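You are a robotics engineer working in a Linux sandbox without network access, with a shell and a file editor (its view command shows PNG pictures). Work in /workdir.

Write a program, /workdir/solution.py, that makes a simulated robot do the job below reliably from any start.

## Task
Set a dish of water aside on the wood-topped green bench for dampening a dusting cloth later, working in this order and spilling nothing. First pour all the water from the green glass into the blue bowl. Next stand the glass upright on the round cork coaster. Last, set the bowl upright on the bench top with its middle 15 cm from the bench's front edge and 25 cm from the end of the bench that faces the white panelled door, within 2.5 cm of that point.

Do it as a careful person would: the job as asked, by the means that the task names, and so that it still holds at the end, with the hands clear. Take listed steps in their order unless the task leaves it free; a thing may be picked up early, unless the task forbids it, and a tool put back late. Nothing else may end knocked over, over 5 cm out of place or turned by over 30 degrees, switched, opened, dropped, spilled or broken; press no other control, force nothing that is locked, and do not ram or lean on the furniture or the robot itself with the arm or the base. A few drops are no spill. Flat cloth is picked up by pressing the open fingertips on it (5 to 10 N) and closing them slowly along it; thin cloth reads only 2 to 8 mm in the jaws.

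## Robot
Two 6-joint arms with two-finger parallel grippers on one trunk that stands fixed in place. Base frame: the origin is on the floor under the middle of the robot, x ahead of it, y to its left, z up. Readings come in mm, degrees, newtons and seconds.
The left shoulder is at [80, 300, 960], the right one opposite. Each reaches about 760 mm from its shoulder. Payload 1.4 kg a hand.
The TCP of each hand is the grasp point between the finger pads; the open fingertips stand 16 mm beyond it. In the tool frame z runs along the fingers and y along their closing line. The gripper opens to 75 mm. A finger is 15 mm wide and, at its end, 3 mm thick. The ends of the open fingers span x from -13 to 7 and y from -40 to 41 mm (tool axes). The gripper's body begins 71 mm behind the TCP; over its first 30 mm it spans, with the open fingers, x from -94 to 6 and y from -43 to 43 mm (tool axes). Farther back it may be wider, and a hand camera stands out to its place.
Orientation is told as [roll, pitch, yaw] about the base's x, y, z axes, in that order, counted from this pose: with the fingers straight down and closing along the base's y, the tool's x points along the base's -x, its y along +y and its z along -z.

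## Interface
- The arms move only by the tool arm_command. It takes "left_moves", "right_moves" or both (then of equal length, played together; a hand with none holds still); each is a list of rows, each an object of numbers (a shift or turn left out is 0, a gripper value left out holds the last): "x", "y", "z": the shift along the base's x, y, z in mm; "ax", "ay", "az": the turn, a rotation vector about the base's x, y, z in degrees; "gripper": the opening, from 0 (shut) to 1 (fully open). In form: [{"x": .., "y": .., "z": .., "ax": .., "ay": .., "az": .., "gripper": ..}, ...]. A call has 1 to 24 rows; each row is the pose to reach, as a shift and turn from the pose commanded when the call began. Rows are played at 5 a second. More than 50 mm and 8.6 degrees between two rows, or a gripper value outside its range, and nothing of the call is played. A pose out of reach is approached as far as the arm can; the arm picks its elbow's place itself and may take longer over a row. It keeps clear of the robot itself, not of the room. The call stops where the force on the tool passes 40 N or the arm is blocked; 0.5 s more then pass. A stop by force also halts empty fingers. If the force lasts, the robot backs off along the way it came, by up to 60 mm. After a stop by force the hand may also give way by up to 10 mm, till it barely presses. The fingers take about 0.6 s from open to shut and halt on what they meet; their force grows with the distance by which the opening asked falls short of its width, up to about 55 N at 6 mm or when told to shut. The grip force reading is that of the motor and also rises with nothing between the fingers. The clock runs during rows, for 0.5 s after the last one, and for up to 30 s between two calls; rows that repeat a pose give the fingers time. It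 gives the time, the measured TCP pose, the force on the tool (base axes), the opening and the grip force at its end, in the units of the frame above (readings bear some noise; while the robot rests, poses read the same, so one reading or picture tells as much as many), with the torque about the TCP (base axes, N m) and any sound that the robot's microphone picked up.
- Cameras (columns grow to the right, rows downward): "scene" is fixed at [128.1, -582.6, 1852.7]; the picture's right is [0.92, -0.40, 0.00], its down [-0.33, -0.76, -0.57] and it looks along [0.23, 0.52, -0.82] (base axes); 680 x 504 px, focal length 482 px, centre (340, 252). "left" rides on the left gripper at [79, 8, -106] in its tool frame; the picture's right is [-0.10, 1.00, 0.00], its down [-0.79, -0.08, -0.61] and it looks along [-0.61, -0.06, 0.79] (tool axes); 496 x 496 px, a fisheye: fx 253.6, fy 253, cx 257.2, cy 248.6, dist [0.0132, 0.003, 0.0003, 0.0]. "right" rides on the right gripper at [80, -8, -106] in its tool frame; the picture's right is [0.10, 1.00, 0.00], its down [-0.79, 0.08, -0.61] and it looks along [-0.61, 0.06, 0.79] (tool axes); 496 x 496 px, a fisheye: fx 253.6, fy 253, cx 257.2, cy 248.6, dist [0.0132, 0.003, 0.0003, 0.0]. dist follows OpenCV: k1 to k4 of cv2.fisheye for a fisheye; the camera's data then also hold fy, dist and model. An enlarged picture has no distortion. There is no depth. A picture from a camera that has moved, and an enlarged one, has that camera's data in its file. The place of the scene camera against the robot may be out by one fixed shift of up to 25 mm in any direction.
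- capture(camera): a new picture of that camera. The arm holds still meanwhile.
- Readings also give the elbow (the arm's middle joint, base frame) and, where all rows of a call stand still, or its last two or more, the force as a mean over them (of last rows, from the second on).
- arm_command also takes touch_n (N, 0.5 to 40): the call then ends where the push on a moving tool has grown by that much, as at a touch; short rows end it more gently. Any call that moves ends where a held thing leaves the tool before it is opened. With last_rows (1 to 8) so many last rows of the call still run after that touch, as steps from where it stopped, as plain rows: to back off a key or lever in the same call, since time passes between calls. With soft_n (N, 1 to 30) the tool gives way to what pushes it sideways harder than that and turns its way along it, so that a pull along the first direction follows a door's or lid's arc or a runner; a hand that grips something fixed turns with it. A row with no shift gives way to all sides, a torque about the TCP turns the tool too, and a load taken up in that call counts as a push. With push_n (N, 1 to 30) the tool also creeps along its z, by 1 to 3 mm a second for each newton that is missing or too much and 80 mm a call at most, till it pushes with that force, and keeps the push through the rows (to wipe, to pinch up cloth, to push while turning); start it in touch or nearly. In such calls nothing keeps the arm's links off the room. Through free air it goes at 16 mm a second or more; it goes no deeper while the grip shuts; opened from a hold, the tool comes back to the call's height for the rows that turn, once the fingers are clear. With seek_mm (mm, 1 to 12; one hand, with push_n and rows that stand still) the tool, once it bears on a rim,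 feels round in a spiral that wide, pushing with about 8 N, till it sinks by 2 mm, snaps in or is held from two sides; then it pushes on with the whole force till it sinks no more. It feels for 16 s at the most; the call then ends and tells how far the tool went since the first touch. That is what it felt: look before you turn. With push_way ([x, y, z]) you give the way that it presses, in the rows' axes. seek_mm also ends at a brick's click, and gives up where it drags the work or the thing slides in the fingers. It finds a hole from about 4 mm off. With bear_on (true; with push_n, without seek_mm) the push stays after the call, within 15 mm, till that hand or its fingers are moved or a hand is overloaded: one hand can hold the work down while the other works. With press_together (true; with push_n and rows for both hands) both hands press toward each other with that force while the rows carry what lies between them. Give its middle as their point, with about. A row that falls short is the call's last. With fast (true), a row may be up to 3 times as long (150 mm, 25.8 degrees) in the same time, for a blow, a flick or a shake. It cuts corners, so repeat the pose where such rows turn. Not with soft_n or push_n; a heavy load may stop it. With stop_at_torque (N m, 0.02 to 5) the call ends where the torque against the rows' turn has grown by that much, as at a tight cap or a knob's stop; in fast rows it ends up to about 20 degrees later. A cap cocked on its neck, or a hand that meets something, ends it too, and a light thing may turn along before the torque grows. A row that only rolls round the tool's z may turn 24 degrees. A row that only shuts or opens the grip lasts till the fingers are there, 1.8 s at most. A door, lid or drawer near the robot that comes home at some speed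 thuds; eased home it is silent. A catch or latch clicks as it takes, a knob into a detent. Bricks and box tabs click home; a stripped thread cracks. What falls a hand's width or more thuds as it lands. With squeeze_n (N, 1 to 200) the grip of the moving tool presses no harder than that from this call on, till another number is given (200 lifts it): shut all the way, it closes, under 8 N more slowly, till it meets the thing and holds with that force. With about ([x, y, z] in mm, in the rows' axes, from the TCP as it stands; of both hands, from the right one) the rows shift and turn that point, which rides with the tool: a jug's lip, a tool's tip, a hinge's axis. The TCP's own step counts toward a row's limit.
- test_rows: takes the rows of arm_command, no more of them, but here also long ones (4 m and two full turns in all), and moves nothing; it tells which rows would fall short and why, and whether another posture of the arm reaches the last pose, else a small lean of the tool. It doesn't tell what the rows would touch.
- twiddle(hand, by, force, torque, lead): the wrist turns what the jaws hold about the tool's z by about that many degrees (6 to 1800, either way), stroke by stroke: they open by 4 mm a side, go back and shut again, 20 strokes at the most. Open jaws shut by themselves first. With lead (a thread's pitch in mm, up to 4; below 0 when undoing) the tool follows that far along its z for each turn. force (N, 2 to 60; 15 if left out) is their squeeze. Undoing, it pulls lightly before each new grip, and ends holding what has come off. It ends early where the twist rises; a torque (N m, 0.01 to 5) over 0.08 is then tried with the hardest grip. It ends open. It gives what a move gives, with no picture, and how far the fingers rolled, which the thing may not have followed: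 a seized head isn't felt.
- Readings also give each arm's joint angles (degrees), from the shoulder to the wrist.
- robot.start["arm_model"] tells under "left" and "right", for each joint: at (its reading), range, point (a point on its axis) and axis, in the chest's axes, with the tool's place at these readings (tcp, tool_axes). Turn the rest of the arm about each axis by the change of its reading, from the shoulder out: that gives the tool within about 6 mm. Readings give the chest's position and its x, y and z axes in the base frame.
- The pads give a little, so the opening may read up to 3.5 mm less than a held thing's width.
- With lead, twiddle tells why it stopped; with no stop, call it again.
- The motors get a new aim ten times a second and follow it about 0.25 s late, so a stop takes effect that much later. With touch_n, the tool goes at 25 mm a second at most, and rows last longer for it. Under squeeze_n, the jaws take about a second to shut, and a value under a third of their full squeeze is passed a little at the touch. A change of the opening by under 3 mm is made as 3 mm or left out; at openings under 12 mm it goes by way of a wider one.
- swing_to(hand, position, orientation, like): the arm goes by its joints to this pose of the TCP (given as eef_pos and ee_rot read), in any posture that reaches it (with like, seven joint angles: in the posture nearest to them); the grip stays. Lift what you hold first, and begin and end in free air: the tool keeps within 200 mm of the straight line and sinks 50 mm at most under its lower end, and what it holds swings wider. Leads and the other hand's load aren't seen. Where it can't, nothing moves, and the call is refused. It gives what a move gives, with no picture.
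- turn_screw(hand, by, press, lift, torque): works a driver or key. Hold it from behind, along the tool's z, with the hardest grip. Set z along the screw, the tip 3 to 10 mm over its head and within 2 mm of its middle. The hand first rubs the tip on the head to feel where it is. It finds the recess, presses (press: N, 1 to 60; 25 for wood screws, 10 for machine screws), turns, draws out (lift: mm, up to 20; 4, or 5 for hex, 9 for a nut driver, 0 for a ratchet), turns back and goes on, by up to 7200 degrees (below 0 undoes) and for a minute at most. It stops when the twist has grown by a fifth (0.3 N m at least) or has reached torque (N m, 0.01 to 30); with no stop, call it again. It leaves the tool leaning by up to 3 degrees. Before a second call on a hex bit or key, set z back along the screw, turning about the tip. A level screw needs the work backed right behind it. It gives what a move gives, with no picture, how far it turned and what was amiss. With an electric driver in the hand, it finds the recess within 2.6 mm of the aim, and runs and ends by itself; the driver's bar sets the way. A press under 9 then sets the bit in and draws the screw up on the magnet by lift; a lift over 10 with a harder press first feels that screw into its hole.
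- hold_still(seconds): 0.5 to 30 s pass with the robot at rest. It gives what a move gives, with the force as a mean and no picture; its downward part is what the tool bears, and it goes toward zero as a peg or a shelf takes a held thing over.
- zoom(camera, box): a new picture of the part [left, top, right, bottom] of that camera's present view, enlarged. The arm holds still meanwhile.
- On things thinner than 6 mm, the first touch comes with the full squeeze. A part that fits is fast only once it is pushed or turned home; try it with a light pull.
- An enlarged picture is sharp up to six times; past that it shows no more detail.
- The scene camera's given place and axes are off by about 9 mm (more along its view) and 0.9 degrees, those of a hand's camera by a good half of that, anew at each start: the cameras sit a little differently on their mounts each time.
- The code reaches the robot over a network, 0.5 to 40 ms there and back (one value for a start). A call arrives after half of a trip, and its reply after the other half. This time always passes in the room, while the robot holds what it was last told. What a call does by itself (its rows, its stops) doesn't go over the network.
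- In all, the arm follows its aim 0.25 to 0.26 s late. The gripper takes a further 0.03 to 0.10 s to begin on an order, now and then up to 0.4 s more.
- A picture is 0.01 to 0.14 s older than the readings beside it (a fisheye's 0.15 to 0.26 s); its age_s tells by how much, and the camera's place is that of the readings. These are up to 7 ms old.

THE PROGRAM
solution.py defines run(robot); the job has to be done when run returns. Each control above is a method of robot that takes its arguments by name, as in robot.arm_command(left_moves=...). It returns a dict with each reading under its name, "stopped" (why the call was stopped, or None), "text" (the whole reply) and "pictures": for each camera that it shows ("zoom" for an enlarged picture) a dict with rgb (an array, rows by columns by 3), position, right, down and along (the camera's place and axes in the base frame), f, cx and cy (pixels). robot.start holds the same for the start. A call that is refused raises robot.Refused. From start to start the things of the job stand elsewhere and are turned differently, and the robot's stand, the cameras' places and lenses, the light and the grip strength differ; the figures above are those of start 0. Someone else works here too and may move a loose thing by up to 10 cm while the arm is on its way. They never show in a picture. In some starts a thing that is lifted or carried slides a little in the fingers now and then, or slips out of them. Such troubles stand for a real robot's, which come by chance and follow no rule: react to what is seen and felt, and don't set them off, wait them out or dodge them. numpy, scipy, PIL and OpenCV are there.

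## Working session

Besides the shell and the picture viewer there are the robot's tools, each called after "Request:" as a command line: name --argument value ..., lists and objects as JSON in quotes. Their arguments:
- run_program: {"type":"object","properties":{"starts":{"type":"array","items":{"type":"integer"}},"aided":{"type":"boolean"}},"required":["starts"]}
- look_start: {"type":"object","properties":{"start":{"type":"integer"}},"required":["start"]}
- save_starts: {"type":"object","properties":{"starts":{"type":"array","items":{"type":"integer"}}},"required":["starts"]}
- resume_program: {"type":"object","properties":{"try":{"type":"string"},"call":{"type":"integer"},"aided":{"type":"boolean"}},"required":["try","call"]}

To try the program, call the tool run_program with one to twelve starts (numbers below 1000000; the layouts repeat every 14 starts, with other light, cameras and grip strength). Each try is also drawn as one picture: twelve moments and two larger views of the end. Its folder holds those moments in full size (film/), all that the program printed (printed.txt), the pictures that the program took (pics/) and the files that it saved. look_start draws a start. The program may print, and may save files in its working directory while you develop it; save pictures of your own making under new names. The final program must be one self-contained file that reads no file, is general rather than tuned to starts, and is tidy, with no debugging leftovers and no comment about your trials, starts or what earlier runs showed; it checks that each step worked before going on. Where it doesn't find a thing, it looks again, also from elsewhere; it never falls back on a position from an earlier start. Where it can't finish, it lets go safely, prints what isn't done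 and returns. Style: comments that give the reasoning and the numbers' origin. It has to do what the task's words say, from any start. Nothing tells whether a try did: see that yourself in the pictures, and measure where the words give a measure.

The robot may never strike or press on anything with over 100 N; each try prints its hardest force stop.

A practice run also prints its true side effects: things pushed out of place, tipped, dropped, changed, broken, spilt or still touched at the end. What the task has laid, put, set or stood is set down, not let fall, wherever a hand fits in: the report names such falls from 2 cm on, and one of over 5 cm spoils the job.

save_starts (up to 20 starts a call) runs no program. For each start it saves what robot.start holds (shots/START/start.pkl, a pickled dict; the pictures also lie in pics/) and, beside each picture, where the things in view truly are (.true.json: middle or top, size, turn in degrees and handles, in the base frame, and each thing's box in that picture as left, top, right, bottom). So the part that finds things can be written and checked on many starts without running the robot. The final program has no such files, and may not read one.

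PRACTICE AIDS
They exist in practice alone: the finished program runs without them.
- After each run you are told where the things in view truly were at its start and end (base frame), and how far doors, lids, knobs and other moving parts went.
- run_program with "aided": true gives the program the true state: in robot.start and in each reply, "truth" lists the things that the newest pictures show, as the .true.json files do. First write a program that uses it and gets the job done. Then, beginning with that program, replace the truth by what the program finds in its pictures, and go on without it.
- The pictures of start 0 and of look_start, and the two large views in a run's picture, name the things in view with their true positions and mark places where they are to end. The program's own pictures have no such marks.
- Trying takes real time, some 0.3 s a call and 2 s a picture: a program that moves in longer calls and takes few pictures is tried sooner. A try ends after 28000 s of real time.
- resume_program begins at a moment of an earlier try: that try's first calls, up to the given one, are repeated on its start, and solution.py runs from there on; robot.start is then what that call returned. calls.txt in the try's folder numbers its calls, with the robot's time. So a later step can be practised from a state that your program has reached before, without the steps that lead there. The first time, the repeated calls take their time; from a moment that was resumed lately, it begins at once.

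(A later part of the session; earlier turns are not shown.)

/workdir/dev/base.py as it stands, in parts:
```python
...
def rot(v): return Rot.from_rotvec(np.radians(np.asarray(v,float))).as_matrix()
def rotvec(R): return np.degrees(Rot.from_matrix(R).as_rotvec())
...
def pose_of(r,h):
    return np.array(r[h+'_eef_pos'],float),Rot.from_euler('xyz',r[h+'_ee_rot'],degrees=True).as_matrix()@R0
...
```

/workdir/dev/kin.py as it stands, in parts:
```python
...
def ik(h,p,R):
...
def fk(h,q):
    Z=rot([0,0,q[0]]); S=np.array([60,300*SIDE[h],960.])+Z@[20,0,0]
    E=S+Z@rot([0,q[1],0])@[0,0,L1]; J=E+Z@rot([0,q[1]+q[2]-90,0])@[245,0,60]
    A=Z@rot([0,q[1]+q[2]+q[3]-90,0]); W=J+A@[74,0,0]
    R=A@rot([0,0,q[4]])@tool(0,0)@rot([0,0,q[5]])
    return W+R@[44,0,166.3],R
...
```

View /workdir/tmp/a.png

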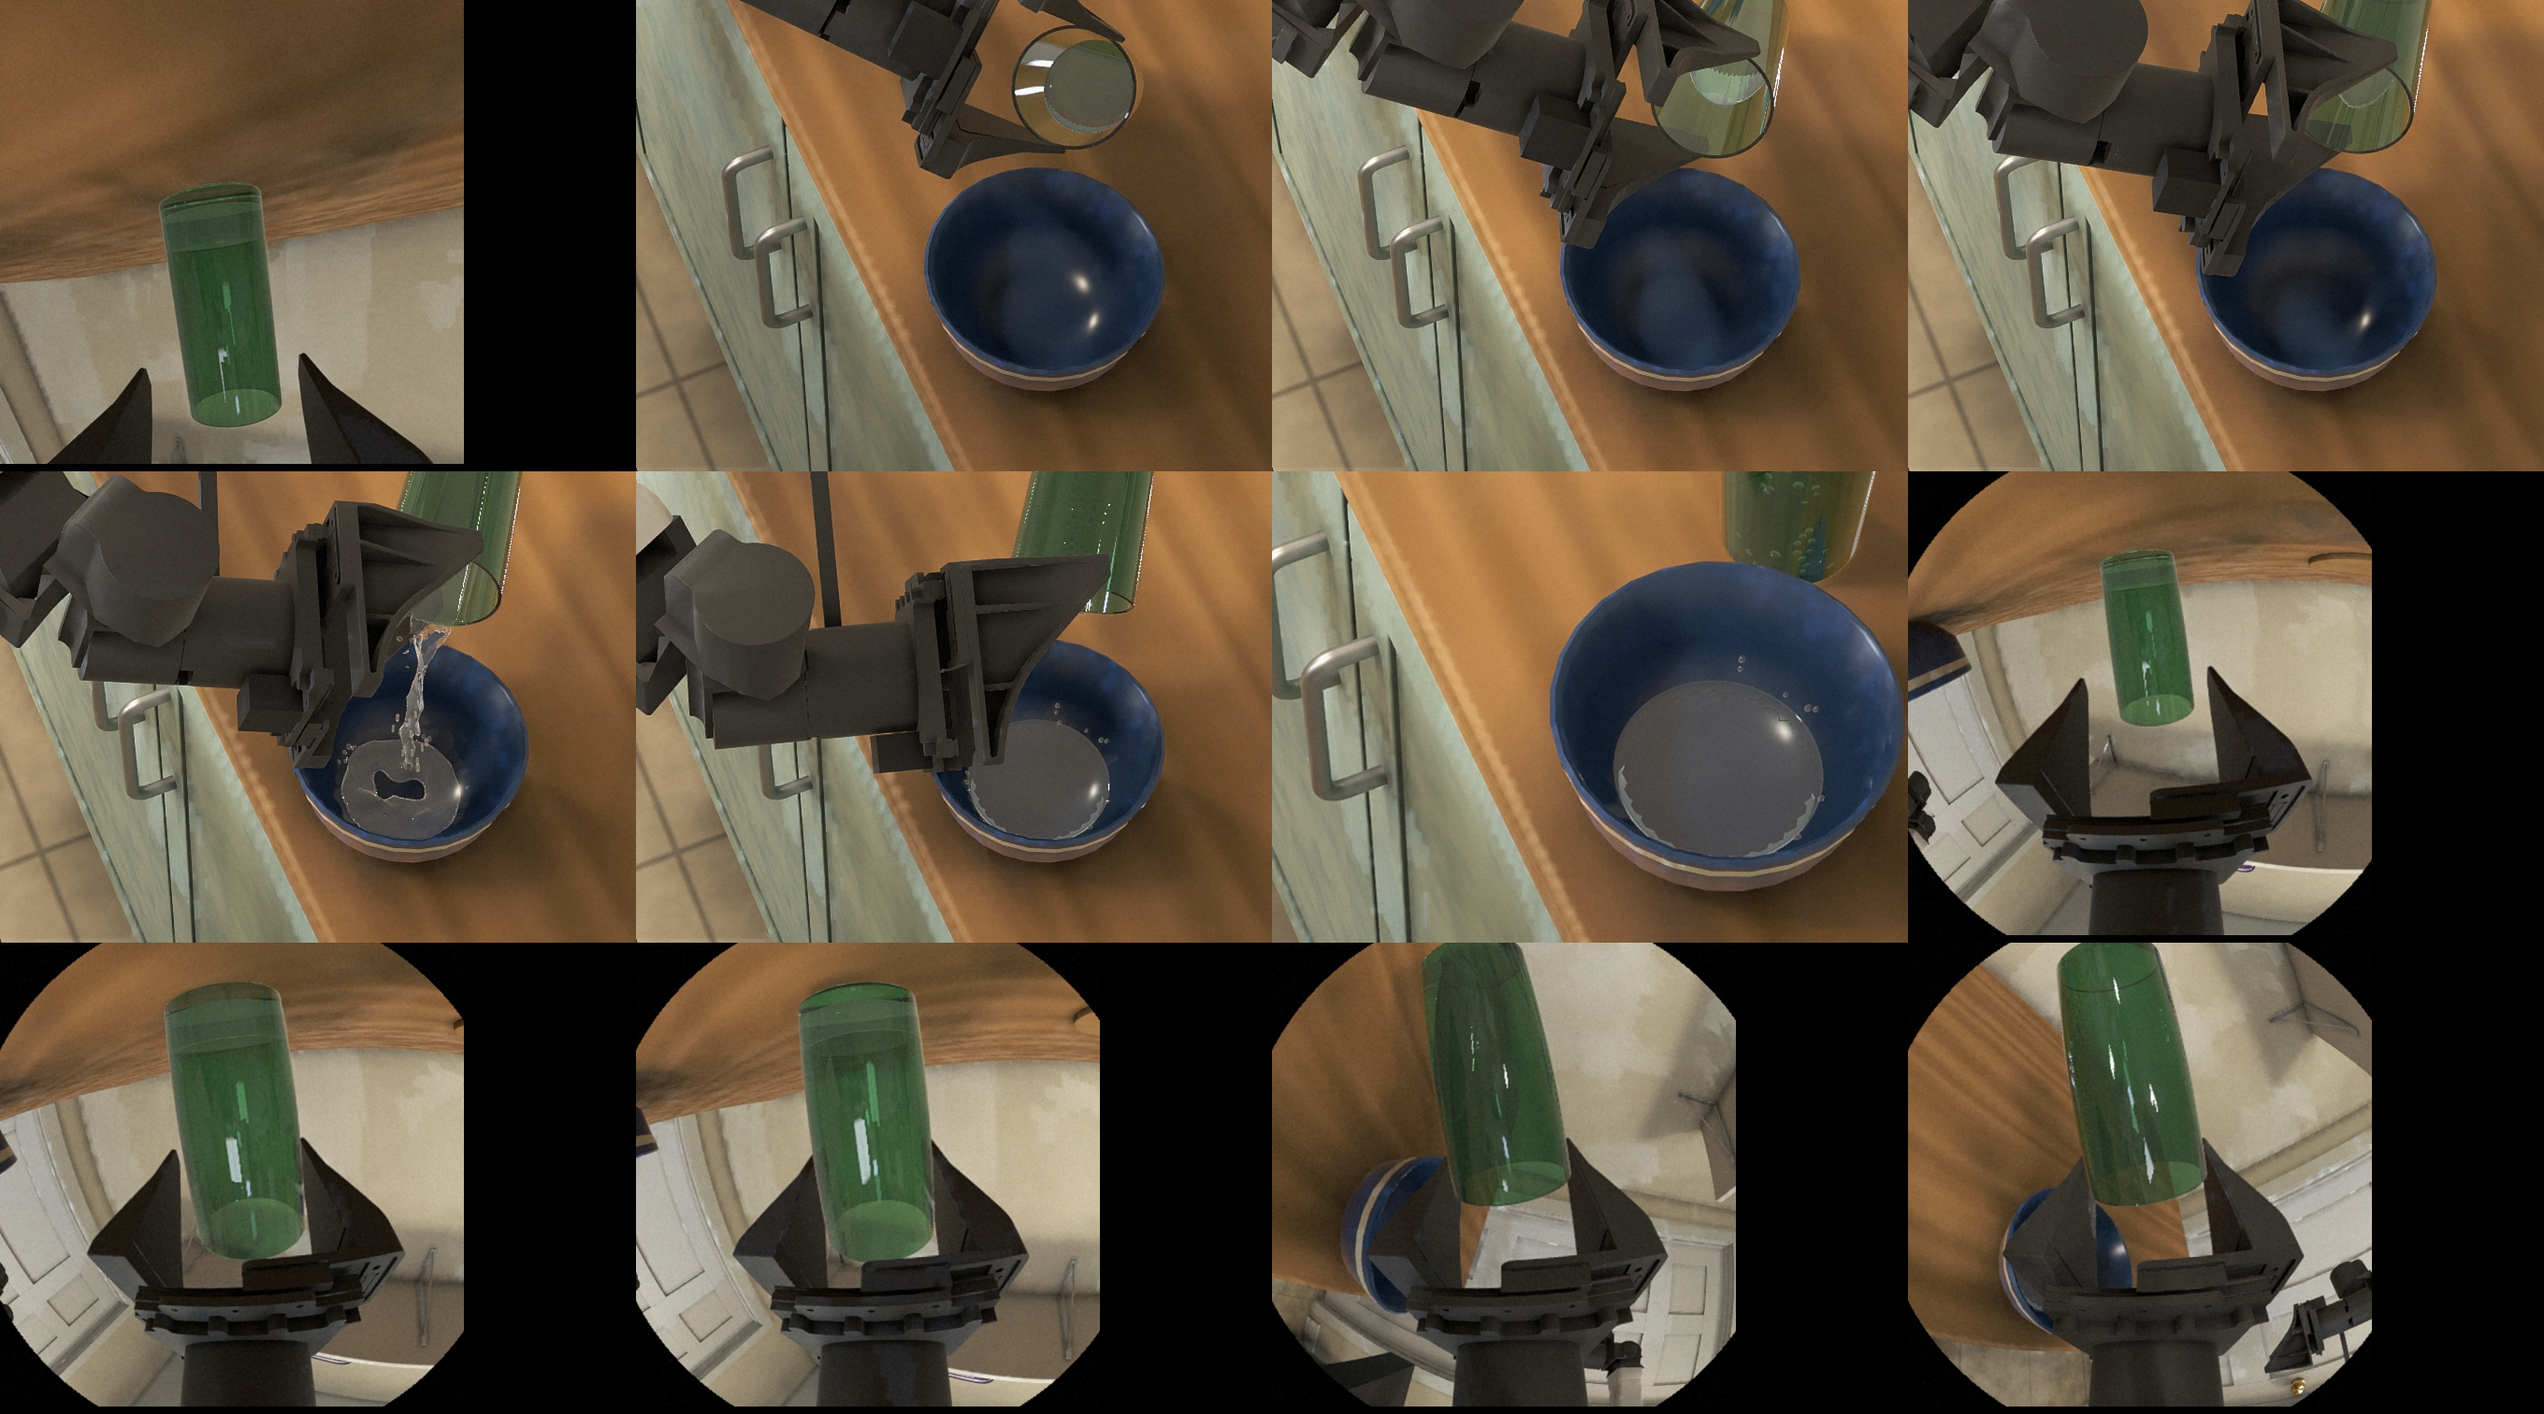

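```bash
cd /workdir/dev; cat > t4.py <<'E'
exec(open('base.py').read());exec(open('kin.py').read())
import sys
np.set_printoptions(precision=1,formatter={'float':lambda v:'%5.1f'%v})
log=pickle.load(open(sys.argv[1],'rb')); h=sys.argv[2]
p,R=pose_of(log[0][2],h)
print(p)
qprev=ik(h,p,R)
for n,kw,r in log[1:]:
    if n!='arm_command' or h+'_moves' not in kw: continue
    rows=kw[h+'_moves']
    def at(row): return p+[row.get(k,0) for k in 'xyz'],rot([row.get(k,0) for k in('ax','ay','az')])@R
    qb=ik(h,*at(rows[-2])) if len(rows)>1 else ik(h,p,R)
    p,R=at(rows[-1]); qc=ik(h,p,R); q=ik(h,*pose_of(r,h))
    print(r['time_s'],'dir',''.join('+' if d>.05 else '-' if d<-.05 else '0' for d in qc-qb),'q-qc',q-qc,'dq',q-qprev,'F',np.array(r[h+'_force']),r[h+'_gripper_width'],'STOP' if r['stopped'] else '');qprev=q
E
python3 t4.py ../runs/005_start0/log.pkl left;python3 t4.py ../runs/004_start0/log.pkl left
```

```text
[305.6 297.9 1032.9]
1.8 dir ----+- q-qc [  0.2   0.9  -0.8   1.1  -0.2   0.3] dq [-10.3 -16.6 -18.5  -8.7   0.7  -0.4] F [  0.6   1.6  -3.0] 75.0 
4.0 dir --+-00 q-qc [  0.1   0.5  -0.8   0.8   0.2  -0.2] dq [-14.4  -4.4  66.0 -93.5   0.1  -0.2] F [  4.6  -0.5   2.5] 75.0 
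5.7 dir 0+---+ q-qc [ -0.1  -0.4   0.6  -0.2   0.4  -0.3] dq [ -0.1  16.9   1.2 -17.8  -0.1   0.2] F [ -2.4   0.5   1.7] 75.0 
6.5 dir ++-+-+ q-qc [ -0.2  -0.5   0.6  -0.2   0.5  -0.2] dq [  0.1   0.7  -1.4   1.1  -0.1   0.3] F [ -2.7   1.2  -0.7] 75.0 
8.3 dir 0+-+00 q-qc [ -0.2  -0.7   0.9  -0.7   0.6  -0.1] dq [  0.0   8.1  -9.0   0.7  -0.0  -0.0] F [ -6.0   1.7  -0.1] 75.0 
10.1 dir 0+-+00 q-qc [ -0.1  -0.6   0.9  -1.0   0.2  -0.1] dq [  0.2   6.1  -7.8   1.7  -0.5  -0.0] F [ -6.8   2.8   1.1] 75.0 
11.8 dir 000000 q-qc [ -0.1  -0.6   0.3   0.0   0.3  -0.1] dq [ -0.0   0.0  -0.6   1.0   0.1  -0.0] F [ -3.0   0.0   0.3] 63.7 
13.8 dir 0--+00 q-qc [ -0.0   1.5   1.7   2.0  -0.1  -0.0] dq [  0.0  -2.5  -4.5  12.4  -0.1   0.0] F [  0.2  -0.1  -6.4] 63.7 
16.4 dir -+---+ q-qc [  0.3   1.1   0.7   3.7   0.4  -0.5] dq [ -7.0  -2.1   1.8  -4.5 -16.6   2.6] F [  2.2  -0.5  -1.4] 65.8 
19.7 dir -+-+++ q-qc [  0.2   0.2   1.2   2.5  -0.7  -1.2] dq [-13.8   0.2  -2.2   8.0  21.9  39.0] F [ -3.0   4.9  -1.0] 66.2 
21.8 dir -+--++ q-qc [  0.2   0.2   1.3   2.9  -1.3  -1.6] dq [ -5.7   4.1  -0.0  -4.1  15.5  17.0] F [ -2.1   3.4   0.4] 66.2 
23.4 dir -+0-++ q-qc [  0.2   0.2   0.9   2.7  -1.1  -1.7] dq [ -3.7   2.7  -1.0  -4.5   9.5  13.4] F [ -1.8   3.7  -1.8] 66.2 
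25.1 dir -++-++ q-qc [  0.2  -0.0   0.4   2.7  -1.2  -1.7] dq [ -3.1   3.1   0.1  -5.9   7.3  14.6] F [  0.1   1.5   0.4] 66.2 
27.3 dir -++-++ q-qc [  0.1  -0.4   0.0   0.9  -0.6  -1.6] dq [ -3.1   5.5   1.0 -17.4   8.3  28.1] F [ -0.6   0.3   3.6] 66.2 
34.5 dir +++--- q-qc [ -0.1   0.1  -0.8  -0.6   1.6   0.6] dq [ 27.5 -15.6   1.9  24.0 -58.5 -105.3] F [  2.7  -1.6   0.5] 66.0 
36.3 dir +--+-+ q-qc [ -0.2   1.2   1.6   1.6   0.8  -0.3] dq [ 10.2  -3.0  -7.5  17.1 -10.6   2.4] F [  0.2  -1.5  -5.3] 66.0 
39.7 dir ++-++- q-qc [ -0.2   0.2   1.1   1.6  -0.7   0.4] dq [  8.1  14.1 -16.7  -1.3  67.4 -20.3] F [ -9.6   3.5  -5.4] 65.3 
41.5 dir +++--- q-qc [ -0.1  -0.1  -0.1   1.6  -0.1   0.6] dq [  1.2   2.1   7.5  -8.7  -0.2  -5.7] F [ -3.2   0.5   0.1] 65.3 
42.7 dir 0++--0 q-qc [ -0.1  -3.0  -3.8   6.2   0.8   0.7] dq [ -0.1  -0.0   0.5  -1.2   0.1  -0.0] F [ -1.4   0.9  -0.5] 65.3 STOP
43.9 dir 000000 q-qc [ -0.2  -3.0  -3.8   6.2   0.8   0.7] dq [ -0.0   0.0  -0.0   0.0   0.0  -0.0] F [ -0.8  -0.1   0.0] 75.0 
46.1 dir --+++- q-qc [  0.1  -2.0  -4.7   5.9   0.3   1.2] dq [ -5.6  -8.9   6.8   4.0   5.0  -2.4] F [  5.3  -1.5   0.1] 75.0 
47.7 dir 0+-+00 q-qc [  0.2   1.0  -9.0   6.9   0.3   1.1] dq [  0.1  -0.8 -34.3  34.7  -0.0  -0.0] F [ -7.5   3.3  -7.0] 75.0 
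50.0 dir +-++-+ q-qc [ -0.4   5.7 -13.8   6.8   1.5  -0.1] dq [ 38.9 -31.4  -0.8  41.6 -46.7  16.0] F [ -1.0  -2.4  -2.6] 75.0 
[305.6 297.9 1032.9]
1.8 dir ----+- q-qc [  0.2   0.9  -0.8   1.1  -0.2   0.3] dq [-10.3 -16.6 -18.5  -8.7   0.7  -0.4] F [  0.6   1.6  -3.0] 75.0 
4.0 dir --+--- q-qc [  0.3   0.5  -0.7   0.8  -0.1   0.2] dq [ -8.6  -4.9  39.7 -81.4  -4.7 -38.7] F [  4.3  -1.5   4.2] 75.0 
7.1 dir -0+0++ q-qc [  0.3   0.3  -0.5   0.5  -0.4  -0.4] dq [-13.0  -0.4   1.1   0.0  11.3  89.5] F [  0.5  -0.2  -1.3] 75.0 
8.7 dir 000000 q-qc [  0.0   0.2  -0.4   0.5  -0.0  -0.4] dq [ -0.4  -0.0   0.8  -1.2   1.2   0.6] F [  2.3  -0.2   1.7] 0.0 
10.3 dir 000000 q-qc [ -0.1   0.1  -0.1   0.3   0.3  -0.2] dq [  0.2  -0.0   0.2  -0.1  -0.1   0.3] F [ -0.2   0.0  -1.9] 75.0 
12.9 dir ++-+-- q-qc [ -0.2  -0.2   0.2  -0.2   0.3   0.4] dq [ 23.2   4.8 -36.1  79.0 -25.4 -32.2] F [  1.2  -0.6   1.7] 75.0 
14.3 dir -++-+- q-qc [  0.5  -0.3  -0.9   0.8  -0.5   0.5] dq [-21.4   1.7  12.1 -18.6  11.1 -14.1] F [  1.9   1.7   3.4] 75.0 
16.1 dir -+-++- q-qc [  0.3  -0.6   0.6  -0.5  -0.5   0.5] dq [ -9.0  17.9 -17.0  11.1  34.5 -39.5] F [ -2.8   4.3  -4.5] 75.0 
17.7 dir +-+--+ q-qc [ -0.5   0.5  -0.9   0.9   0.8  -0.5] dq [  9.9 -30.7  50.2 -46.0 -22.4  31.3] F [  2.1  -2.0   3.5] 75.0 
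18.9 dir --+-+- q-qc [  0.0   0.1  -0.3   0.5  -0.2   0.4] dq [-18.2  -1.1  15.6 -23.2  29.7  -8.1] F [  0.6   1.3   0.2] 75.0 
20.9 dir ++-+-+ q-qc [ -0.4  -0.5   1.2  -0.7   0.6  -0.5] dq [ 47.5  10.1 -63.5  78.4 -34.8  10.2] F [ -2.3  -1.4  -6.1] 75.0 
```

```bash
cd /workdir/dev; cat > t5.py <<'E'
exec(open('base.py').read());exec(open('kin.py').read())
np.set_printoptions(precision=2)
def jac(h,q):
    p,R=fk(h,q); J=[]
    for j in range(6):
        e=q.copy();e[j]+=.01;a,b=fk(h,e);J.append(np.r_[(a-p)/1000/np.radians(.01),rotvec(b@R.T)/.01])
    return np.array(J)
T=[];D=[]
for run,tmax in (('004',99),('005',42)):
  log=pickle.load(open(f'../runs/{run}_start0/log.pkl','rb')); h='left'
  p,R=pose_of(log[0][2],h)
  for n,kw,r in log[1:]:
    if n!='arm_command' or h+'_moves' not in kw or r['time_s']>tmax: continue
    row=kw[h+'_moves'][-1]; p,R=p+[row.get(k,0) for k in 'xyz'],rot([row.get(k,0) for k in('ax','ay','az')])@R
    q=ik(h,*pose_of(r,h)); T.append(jac(h,q)@np.r_[r[h+'_force'],r[h+'_torque']]); D.append(np.radians(q-ik(h,p,R)))
    print(r['time_s'],T[-1],np.degrees(D[-1]))
T=np.array(T);D=np.array(D)
for j in range(6): print(j,np.polyfit(D[:,j],T[:,j],1),np.corrcoef(D[:,j],T[:,j])[0,1])
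E
python3 t5.py
```

```text
1.8 [0.37 0.82 0.9  0.33 0.2  0.13] [ 0.17  0.88 -0.82  1.14 -0.24  0.33]
4.0 [ 0.25 -0.4  -1.87 -1.07  0.25 -0.02] [ 0.31  0.54 -0.74  0.76 -0.12  0.22]
7.1 [-0.03  0.6   0.56  0.21 -0.05 -0.13] [ 0.32  0.31 -0.53  0.5  -0.44 -0.39]
8.7 [ 0.29 -0.07 -0.72 -0.39  0.    0.02] [ 0.01  0.21 -0.4   0.47 -0.01 -0.44]
10.3 [-0.01  0.69  0.88  0.41  0.02 -0.1 ] [-0.09  0.12 -0.1   0.34  0.35 -0.18]
12.9 [-0.15 -0.19 -0.61 -0.5  -0.15  0.06] [-0.16 -0.17  0.22 -0.16  0.27  0.43]
14.3 [ 0.75 -0.86 -1.23 -0.56  0.31  0.16] [ 0.49 -0.29 -0.88  0.83 -0.51  0.5 ]
16.1 [0.74 0.81 1.93 1.48 0.08 0.26] [ 0.32 -0.56  0.64 -0.48 -0.53  0.5 ]
17.7 [-0.16 -0.76 -1.81 -1.02 -0.02 -0.11] [-0.55  0.47 -0.91  0.85  0.79 -0.5 ]
18.9 [0.38 0.   0.11 0.15 0.12 0.17] [ 0.04  0.06 -0.31  0.53 -0.19  0.4 ]
20.9 [-0.26  0.88  1.86  1.21 -0.13 -0.12] [-0.35 -0.52  1.24 -0.66  0.63 -0.47]
1.8 [0.37 0.82 0.9  0.33 0.2  0.13] [ 0.17  0.88 -0.82  1.14 -0.24  0.33]
4.0 [ 0.58 -0.5  -1.79 -0.9   0.21  0.04] [ 0.08  0.51 -0.81  0.79  0.16 -0.16]
5.7 [-0.26 -0.66 -0.02  0.01 -0.11 -0.08] [-0.1  -0.42  0.57 -0.16  0.43 -0.33]
6.5 [ 0.06  0.19  0.97  0.42  0.06 -0.07] [-0.19 -0.48  0.61 -0.23  0.52 -0.22]
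8.3 [-0.4  -0.15  1.45  0.62 -0.07 -0.09] [-0.24 -0.65  0.92 -0.67  0.59 -0.14]
10.1 [-0.12 -0.85  1.1   0.42 -0.01 -0.05] [-0.12 -0.6   0.88 -0.99  0.17 -0.08]
11.8 [-0.65 -0.19  0.52  0.25 -0.2  -0.09] [-0.14 -0.59  0.29  0.    0.29 -0.08]
13.8 [ 0.01  3.14  2.7   1.23  0.   -0.03] [-0.02  1.54  1.7   1.95 -0.11 -0.  ]
16.4 [ 0.53  0.95  0.33  0.2   0.27 -0.03] [ 0.33  1.1   0.72  3.67  0.42 -0.51]
19.7 [ 0.86  0.12  1.52  0.81  0.32 -0.17] [ 0.15  0.24  1.22  2.53 -0.69 -1.19]
21.8 [ 0.56 -0.37  0.67  0.36  0.28 -0.17] [ 0.25  0.24  1.33  2.9  -1.27 -1.55]
23.4 [ 0.8   0.6   1.47  0.62  0.39 -0.28] [ 0.2   0.19  0.88  2.68 -1.05 -1.7 ]
25.1 [ 0.56 -0.29  0.05 -0.01  0.17 -0.11] [ 0.19 -0.05  0.41  2.72 -1.15 -1.74]
27.3 [-0.21 -1.71 -1.16 -0.5  -0.03 -0.01] [ 0.06 -0.43  0.01  0.85 -0.56 -1.63]
34.5 [ 0.29 -0.18 -0.97 -0.56  0.25  0.17] [-0.07  0.12 -0.75 -0.59  1.6   0.64]
36.3 [-0.5   2.49  2.08  0.81  0.05 -0.03] [-0.18  1.16  1.61  1.56  0.79 -0.26]
39.7 [1.47 1.75 3.7  1.97 0.9  0.32] [-0.24  0.25  1.12  1.58 -0.74  0.4 ]
41.5 [ 0.2  -0.2   0.59  0.35  0.32  0.12] [-0.1  -0.11 -0.07  1.64 -0.14  0.63]
0 [56.59  0.2 ] 0.4930198076687201
1 [61.61  0.08] 0.619328241998902
2 [71.04  0.18] 0.7485637793378499
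3 [3.49 0.18] 0.10101247168006186
4 [-8.52  0.12] -0.43644695944569206
5 [8.4  0.03] 0.752321092858387
```

```bash
mkdir -p /workdir/src; cd /workdir/src; cat > a_head.py <<'E'
"""Pour the green glass into the blue bowl, stand the glass on the coaster, set the bowl aside.

The left hand takes the glass from the side and the right hand takes the bowl by its rim.
Things are found by fitting their known outlines to the pictures of all three cameras at
once, and are looked for afresh before every step, since someone may have moved them.
Units: mm, degrees, newtons, in the base frame unless "tool frame" is said.
"""
import math

import cv2
import numpy as np
from scipy.spatial.transform import Rotation

UP = np.array([0.0, 0.0, 1.0])


class GiveUp(Exception):
    """A step cannot be done safely."""


class Interrupted(Exception):
    """A move ended early: the hand met something or lost what it held."""


# ---------------------------------------------------------------- geometry

def norm(v):
    return np.linalg.norm(v, axis=-1)


def unit(v):
    v = np.asarray(v, float)
    return v / norm(v)[..., None]


def turn(vector):
    """Matrices of rotation vectors."""
    vector = np.radians(np.asarray(vector, float))
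    return Rotation.from_rotvec(vector.reshape(-1, 3)).as_matrix().reshape(vector.shape + (3,))


def turn_of(matrix):
    return np.degrees(Rotation.from_matrix(matrix).as_rotvec())


def about(axis, angle):
    """Matrices of turns about the x, y or z axis (0, 1, 2)."""
    angle = np.radians(angle)
    i, j = (axis + 1) % 3, (axis + 2) % 3
    matrix = np.zeros(np.shape(angle) + (3, 3))
    matrix[..., axis, axis] = 1
    matrix[..., i, i] = matrix[..., j, j] = np.cos(angle)
    matrix[..., j, i] = np.sin(angle)
    matrix[..., i, j] = -matrix[..., j, i]
    return matrix


def apply(matrix, vector):
    return (matrix @ np.asarray(vector, float)[..., None])[..., 0]


def heading(azimuth):
    """Level unit vectors."""
    return about(2, azimuth)[..., 0]


def azimuth_of(vector):
    return np.degrees(np.arctan2(vector[..., 1], vector[..., 0]))


def angle_between(a, b):
    return np.degrees(np.arccos(np.clip(np.sum(unit(a) * unit(b), -1), -1, 1)))


def circle(count):
    return heading(np.arange(count) * 360 / count)


FINGERS_DOWN = np.diag([-1.0, 1.0, -1.0])  # the tool's axes at roll = pitch = yaw = 0


def tool_axes(yaw, dip):
    """Fingers toward the azimuth yaw, dip degrees below level, closing level, camera underneath."""
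    return about(2, yaw) @ about(1, np.asarray(dip) - 90) @ FINGERS_DOWN


E
cat > b_arm.py <<'E'
# ---------------------------------------------------------------- the arms

# Link sizes and joint ranges of robot.start["arm_model"]. The joints are counted here as base
# yaw, shoulder, elbow, wrist pitch, wrist swing and roll, with the same signs for both arms.
UPPER_ARM = 264.0
FOREARM = np.array([245.0, 0.0, 60.0])
WRIST_LINK = 74.0
WRIST_TO_TCP = np.array([44.0, 0.0, 166.3])
JOINT_LOW = np.array([-140.0, -88.0, 14.0, -88.0, -88.0, -118.0])  # elbow 14 = stretched straight
JOINT_HIGH = np.array([140.0, 118.0, 175.0, 88.0, 88.0, 118.0])

# How far the joints trail their command: N m per radian under a load, and degrees by friction
# (about two thirds of the lag read in free moves, so that making up for it never overshoots).
STIFFNESS = np.array([80.0, 80.0, 80.0, 13.5, 11.0, 11.0])
FRICTION = np.array([0.2, 0.35, 0.55, 0.45, 0.3, 0.3])

ROW_MM, ROW_DEGREES, CALL_ROWS = 45.0, 8.0, 24  # just inside the limits of arm_command
JAW_MM = 75.0


class Posture:
    """Forward kinematics of one arm (side +1 left, -1 right) for any number of joint sets."""

    def __init__(self, side, q):
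        yaw, lean, bend, pitch, swing, roll = np.moveaxis(np.asarray(q, float), -1, 0)
        self.plane = about(2, yaw)
        self.shoulder = np.array([60.0, 300.0 * side, 960.0]) + 20 * self.plane[..., 0]
        self.elbow = self.shoulder + UPPER_ARM * (self.plane @ about(1, lean))[..., 2]
        self.wrist = self.elbow + self.plane @ about(1, lean + bend - 90) @ FOREARM
        self.link = self.plane @ about(1, lean + bend + pitch - 90)
        self.knuckle = self.wrist + WRIST_LINK * self.link[..., 0]
        self.axes = self.link @ about(2, swing) @ tool_axes(0, 0) @ about(2, roll)
        self.tcp = self.knuckle + self.axes @ WRIST_TO_TCP

    def joints(self):
        """A point on each joint's axis, and that axis."""
        across = self.plane[..., 1]
        points = (self.shoulder - 20 * self.plane[..., 0], self.shoulder, self.elbow, self.wrist,
                  self.knuckle, self.knuckle)
        axes = (self.plane[..., 2], across, across, across, self.link[..., 2], self.axes[..., 2])
        return np.stack(points, -2), np.stack(axes, -2)


def joints_for(side, tcp, axes):
    """Inverse kinematics, elbow up; NaN where a pose is too far away."""
    knuckle = tcp - axes @ WRIST_TO_TCP - np.array([60.0, 300.0 * side, 960.0])
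    yaw = azimuth_of(knuckle)
    fingers = apply(about(2, -yaw), axes[..., 2])
    swing = np.degrees(np.arcsin(np.clip(fingers[..., 1], -1, 1)))
    dip = np.arctan2(-fingers[..., 2], fingers[..., 0])
    out = norm(knuckle[..., :2]) - WRIST_LINK * np.cos(dip) - 20
    up = knuckle[..., 2] + WRIST_LINK * np.sin(dip)
    span, fore = np.hypot(out, up), norm(FOREARM)
    with np.errstate(invalid="ignore"):
        lift = np.arccos((UPPER_ARM ** 2 + span ** 2 - fore ** 2) / (2 * UPPER_ARM * span))
        inner = np.arccos((UPPER_ARM ** 2 + fore ** 2 - span ** 2) / (2 * UPPER_ARM * fore))
    lean = 90 - np.degrees(np.arctan2(up, out) + lift)
    bend = 180 + np.degrees(math.atan2(FOREARM[2], FOREARM[0]) - inner)
    unrolled = tool_axes(yaw, np.degrees(dip))[..., 0]
    roll = np.degrees(np.arctan2(-np.sum(unrolled * axes[..., 1], -1), np.sum(unrolled * axes[..., 0], -1)))
    return np.stack(np.broadcast_arrays(yaw, lean, bend, np.degrees(dip) - lean - bend + 90, swing, roll), -1)


def joint_room(q):
    """Degrees to the nearest end of a joint's range; negative for a pose that cannot be taken."""
    return np.nan_to_num(np.minimum(q - JOINT_LOW, JOINT_HIGH - q).min(-1), nan=-99)


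def resample(side, path, step_mm, step_degrees):
    """A joint path cut into rows of even pace that start and end gently."""
    path = np.asarray(path, float)
    knots = np.arange(len(path))
    fine = np.linspace(0, knots[-1], 20 * knots[-1] + 1)
    dense = np.stack([np.interp(fine, knots, column) for column in path.T], -1)
    pose = Posture(side, dense)
    shift = norm(np.diff(pose.tcp, axis=0)) / step_mm
    twist = norm(turn_of(pose.axes[1:] @ pose.axes[:-1].transpose(0, 2, 1))) / step_degrees
    done = np.r_[0, np.cumsum(np.maximum(shift, twist) + 1e-9)]
    count = int(math.ceil(done[-1])) + 2
    pace = np.minimum(np.minimum(np.arange(1, count + 1), np.arange(count, 0, -1)), 3)
    marks = np.cumsum(pace) / pace.sum() * done[-1]
    return np.stack([np.interp(marks, done, column) for column in dense.T], -1)


class Link:
    """The robot, and its newest readings."""

    def __init__(self, robot):
        self.robot = robot
        self.readings = robot.start

    def call(self, name, **arguments):
        reply = getattr(self.robot, name)(**arguments)
        if "left_eef_pos" in reply:
            self.readings = reply
        return reply


class Arm:
    """Moves one arm so that its readings, not just its commands, follow a path of joint angles."""

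    def __init__(self, link, name):
        self.link, self.name = link, name
        self.side = 1 if name == "left" else -1
        self.commanded = self.pose
        self.weight = 0.0  # of what the hand carries ...
        self.weight_at = np.zeros(3)  # ... and where it acts, tool frame
        self.trim = np.zeros(6)  # joint lag that the sag model leaves unexplained

    @property
    def pose(self):
        readings = self.link.readings
        axes = Rotation.from_euler("xyz", readings[self.name + "_ee_rot"], degrees=True).as_matrix()
        return np.array(readings[self.name + "_eef_pos"], float), axes @ FINGERS_DOWN

    @property
    def q(self):
        angles = np.array(self.link.readings[self.name + "_joint angles"], float)
        mirror = self.side
        return np.array([-mirror * angles[0], angles[1], angles[3], angles[4],
                         mirror * (angles[5] - 90), -mirror * angles[6]])

    @property
    def width(self):
        return self.link.readings[self.name + "_gripper_width"]

    def sag(self, q):
        """Degrees by which each joint gives way per newton carried."""
        pose = Posture(self.side, q)
        points, axes = pose.joints()
        lever = ((pose.tcp + pose.axes @ self.weight_at)[..., None, :] - points) / 1000
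        return np.degrees(np.sum(axes * np.cross(lever, -UP), -1) / STIFFNESS)

    def _command(self, targets, **options):
        """Play commanded joint sets as rows, splitting any step that is too long for one row."""
        poses = [self.commanded]
        for q in np.clip(targets, JOINT_LOW + 0.5, JOINT_HIGH - 0.5):
            pose = Posture(self.side, q)
            tcp, axes = poses[-1]
            shift, twist = pose.tcp - tcp, turn_of(pose.axes @ axes.T)
            parts = int(max(norm(shift) / ROW_MM, norm(twist) / ROW_DEGREES)) + 1
            poses += [(tcp + shift * k / parts, turn(twist * k / parts) @ axes) for k in range(1, parts + 1)]
        for chunk in np.array_split(np.arange(1, len(poses)), math.ceil((len(poses) - 1) / CALL_ROWS)):
            tcp, axes = self.commanded
            rows = [dict(zip(("x", "y", "z", "ax", "ay", "az"),
                             np.r_[poses[k][0] - tcp, turn_of(poses[k][1] @ axes.T)].tolist())) for k in chunk]
            reply = self.link.call("arm_command", **{self.name + "_moves": rows}, **options)
            if reply["stopped"]:
                # The command stays on the rows' line, as far along as the tool got.
                here, facing = self.pose
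                self.commanded = min(poses[chunk[0] - 1:chunk[-1] + 1], key=lambda pose: norm(
                    pose[0] - here) + 3 * norm(turn_of(pose[1] @ facing.T)))
                raise Interrupted(reply["stopped"])
            self.commanded = poses[chunk[-1]]

    def play(self, rows, weight=None, **options):
        """Follow joint sets, one a row, with the weight borne changing evenly to the one given."""
        rows = np.asarray(rows, float)
        weights = np.linspace(self.weight, self.weight if weight is None else weight, len(rows) + 1)[1:]
        self.weight = weights[-1]
        aims = rows - weights[:, None] * self.sag(rows) - self.trim
        # Lead each joint by its friction while it moves, and take the lead off at the end, or
        # the joint would creep on.
        lead, leads = np.zeros(6), []
        for step in np.diff(np.vstack([self.q, rows]), axis=0):
            lead = np.clip(lead + 4 * step, -FRICTION, FRICTION)
            leads.append(lead)
        self._command(np.vstack([aims + leads, aims[-1] + lead, aims[-1]]), **options)

    def miss(self, q):
        """How far the tool is from the pose of q; a degree counts as 2 mm, as at the hand's camera."""
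        pose, (tcp, axes) = Posture(self.side, q), self.pose
        return max(norm(pose.tcp - tcp), 2 * norm(turn_of(pose.axes @ axes.T)))

    def settle(self, q, within):
        for _ in range(3):
            if self.miss(q) <= within:
                return
            self.learn(q)
            self.play([q])

    def learn(self, q):
        """Take the lag behind q into account: first as a wrong weight, the rest joint by joint."""
        lag = np.clip(self.q - q, -4, 4)
        if self.weight:
            sag = self.sag(q)
            extra = float(sag @ lag / (sag @ sag))
            self.weight = max(self.weight + extra, 0.1)
            lag = lag - extra * sag
        self.trim = np.clip(self.trim + 0.8 * lag, -2.5, 2.5)

    def move(self, path, step_mm=30, step_degrees=6, within=None):
        """Go along a joint path from where the arm is."""
        path = np.vstack([self.q, np.reshape(path, (-1, 6))])
        if not self.weight and np.abs(path[-1] - path[0]).max() > 20:
            self.trim = np.zeros(6)
        self.play(resample(self.side, path, step_mm, step_degrees))
        if within:
            self.settle(path[-1], within)

    def grip(self, width, **options):
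        self.link.call("arm_command", **{self.name + "_moves": [{"gripper": width / JAW_MM}] * 2}, **options)


E
cat > ../dev/logger.py <<'E'
import pickle
class Logged:
    def __init__(s,robot):
        s._r=robot; s.start=robot.start; s.Refused=robot.Refused; s.log=[('start',{},robot.start)]
    def __getattr__(s,name):
        def f(**kw):
            r=getattr(s._r,name)(**kw); s.log.append((name,kw,r)); return r
        return f
_run=run
def run(robot):
    L=Logged(robot)
    try: _run(L)
    finally: pickle.dump(L.log,open('log.pkl','wb'))
E
cat > ../dev/e4.py <<'E'
np.set_printoptions(precision=1,suppress=True,linewidth=200)
def cam_q(side,cam,yaw,dip,roll=0):
    R=tool_axes(yaw,dip)@about(2,roll); return joints_for(side,np.array(cam)-R@[79,8*side,-106],R)
VIEWS={1:[((215,290,1215),-22,50,0),((225,400,1215),10,48,0),((250,120,1190),-10,40,0),((270,250,1130),-25,18,0),((330,150,1230),-35,25,50),((330,180,1230),15,25,-40)],
      -1:[((215,-300,1215),8,50,0),((260,-130,1190),-5,42,0),((270,-330,1150),35,25,0),((330,-300,1220),25,35,-30)]}
def run(robot):
    link=Link(robot); arms=[Arm(link,'left'),Arm(link,'right')]
    for a in arms:
        home=np.array([a.q[0],4.9,87.4,87.5,0,a.q[5]])
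        a.move([home,cam_q(a.side,*VIEWS[a.side][0])])
    link.call('capture',camera='scene')
    for a in arms:
        for v in VIEWS[a.side]+VIEWS[a.side][:1]:
            q=cam_q(a.side,*v); a.move(q); e=a.pose[0]-Posture(a.side,q).tcp; d=a.q-q
            print(a.name,e,d,end=' -> '); a.settle(q,1.5); print(a.pose[0]-Posture(a.side,q).tcp,a.q-q)
            link.call('capture',camera=a.name)
E
cat a_head.py b_arm.py ../dev/e4.py ../dev/logger.py > ../solution.py; cd ..; python3 -c "
exec(open('solution.py').read())
for s in (1,-1):
    for v in VIEWS[s]:
        q=cam_q(s,*v);p=Posture(s,q);print(q,p.tcp,joint_room(q))
for i in (0,3,8):
    st=pickle.load(open(f'shots/{i}/start.pkl','rb'))
    class R: start=st
    for n in ('left','right'):
        a=Arm(Link(R),n); print(a.q,joints_for(a.side,*a.pose))
q0=np.array([0,4.9,87.4,87.5,0,0]);print(Posture(1,resample(1,[q0,cam_q(1,*VIEWS[1][0])],30,6)).tcp)
"
```

```text
[-10.6  -8.8  68.1  81.2  -7.3   8.8] [ 331.3  234.4 1184.6] 6.801279083525259
[ 25.   -2.6  62.7  78.9 -10.   11.3] [ 354.1  414.6 1189.1] 9.091784323214796
[-41.2   4.2  62.6  67.6  23.4 -21.3] [ 378.6   89.2 1182.4] 20.38595177263187
[-14.5 -28.9 109.9  27.3  -9.9   3.3] [ 380.1  189.8 1172.4] 59.12636949093992
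[-48.4  -2.5  75.3  42.8  12.1  44.3] [ 386.5   30.3 1225.7] 45.174339363766634
[-12.5  -8.1  72.9  52.9  24.7 -52.4] [ 438.   255.2 1244.7] 35.08532696095242
[ 4.3 -8.5 68.  80.5  2.4 -2.8] [ 341.3 -274.2 1184.6] 7.493805024118572
[ 36.3   6.5  59.   74.7 -29.4  30.4] [ 391.8 -133.5 1177.8] 13.333619155898646
[ -7.  -22.   97.   47.2  37.3 -20.8] [ 371.5 -249.2 1176.8] 40.844704185780095
[ 14.8  -4.   69.   60.5   8.3 -35.9] [ 422.6 -205.6 1212. ] 27.511528997434027
[-0.3  4.9 87.4 87.7 -0.4  0.3] [-0.3  4.9 87.4 87.7 -0.4  0.2]
[-36.2   1.4  90.8  87.5  -0.1 -36. ] [-36.2   1.3  90.8  87.5  -0.1 -36. ]
[50.3 25.8 94.4 59.8  0.2 50.1] [50.3 25.8 94.4 59.8  0.2 50.1]
[ -0.2   8.  118.3  53.6   0.3  -0.2] [ -0.2   8.  118.3  53.6   0.3  -0.1]
[50.7  4.7 88.3 86.8  0.2 50.5] [50.6  4.8 88.2 86.8  0.2 50.5]
[-36.2   1.2  90.6  86.4  -0.5 -36.1] [-36.2   1.2  90.7  86.4  -0.5 -36.1]
[[ 309.6  297.4 1037.8]
 [ 315.3  292.1 1048.3]
 [ 322.5  284.  1065.1]
 [ 328.3  275.6 1083. ]
 [ 332.4  267.1 1101.8]
 [ 334.8  258.7 1121.5]
 [ 335.5  250.3 1142. ]
 [ 334.3  242.2 1163. ]
 [ 332.5  236.9 1177.3]
 [ 331.3  234.4 1184.6]]
```

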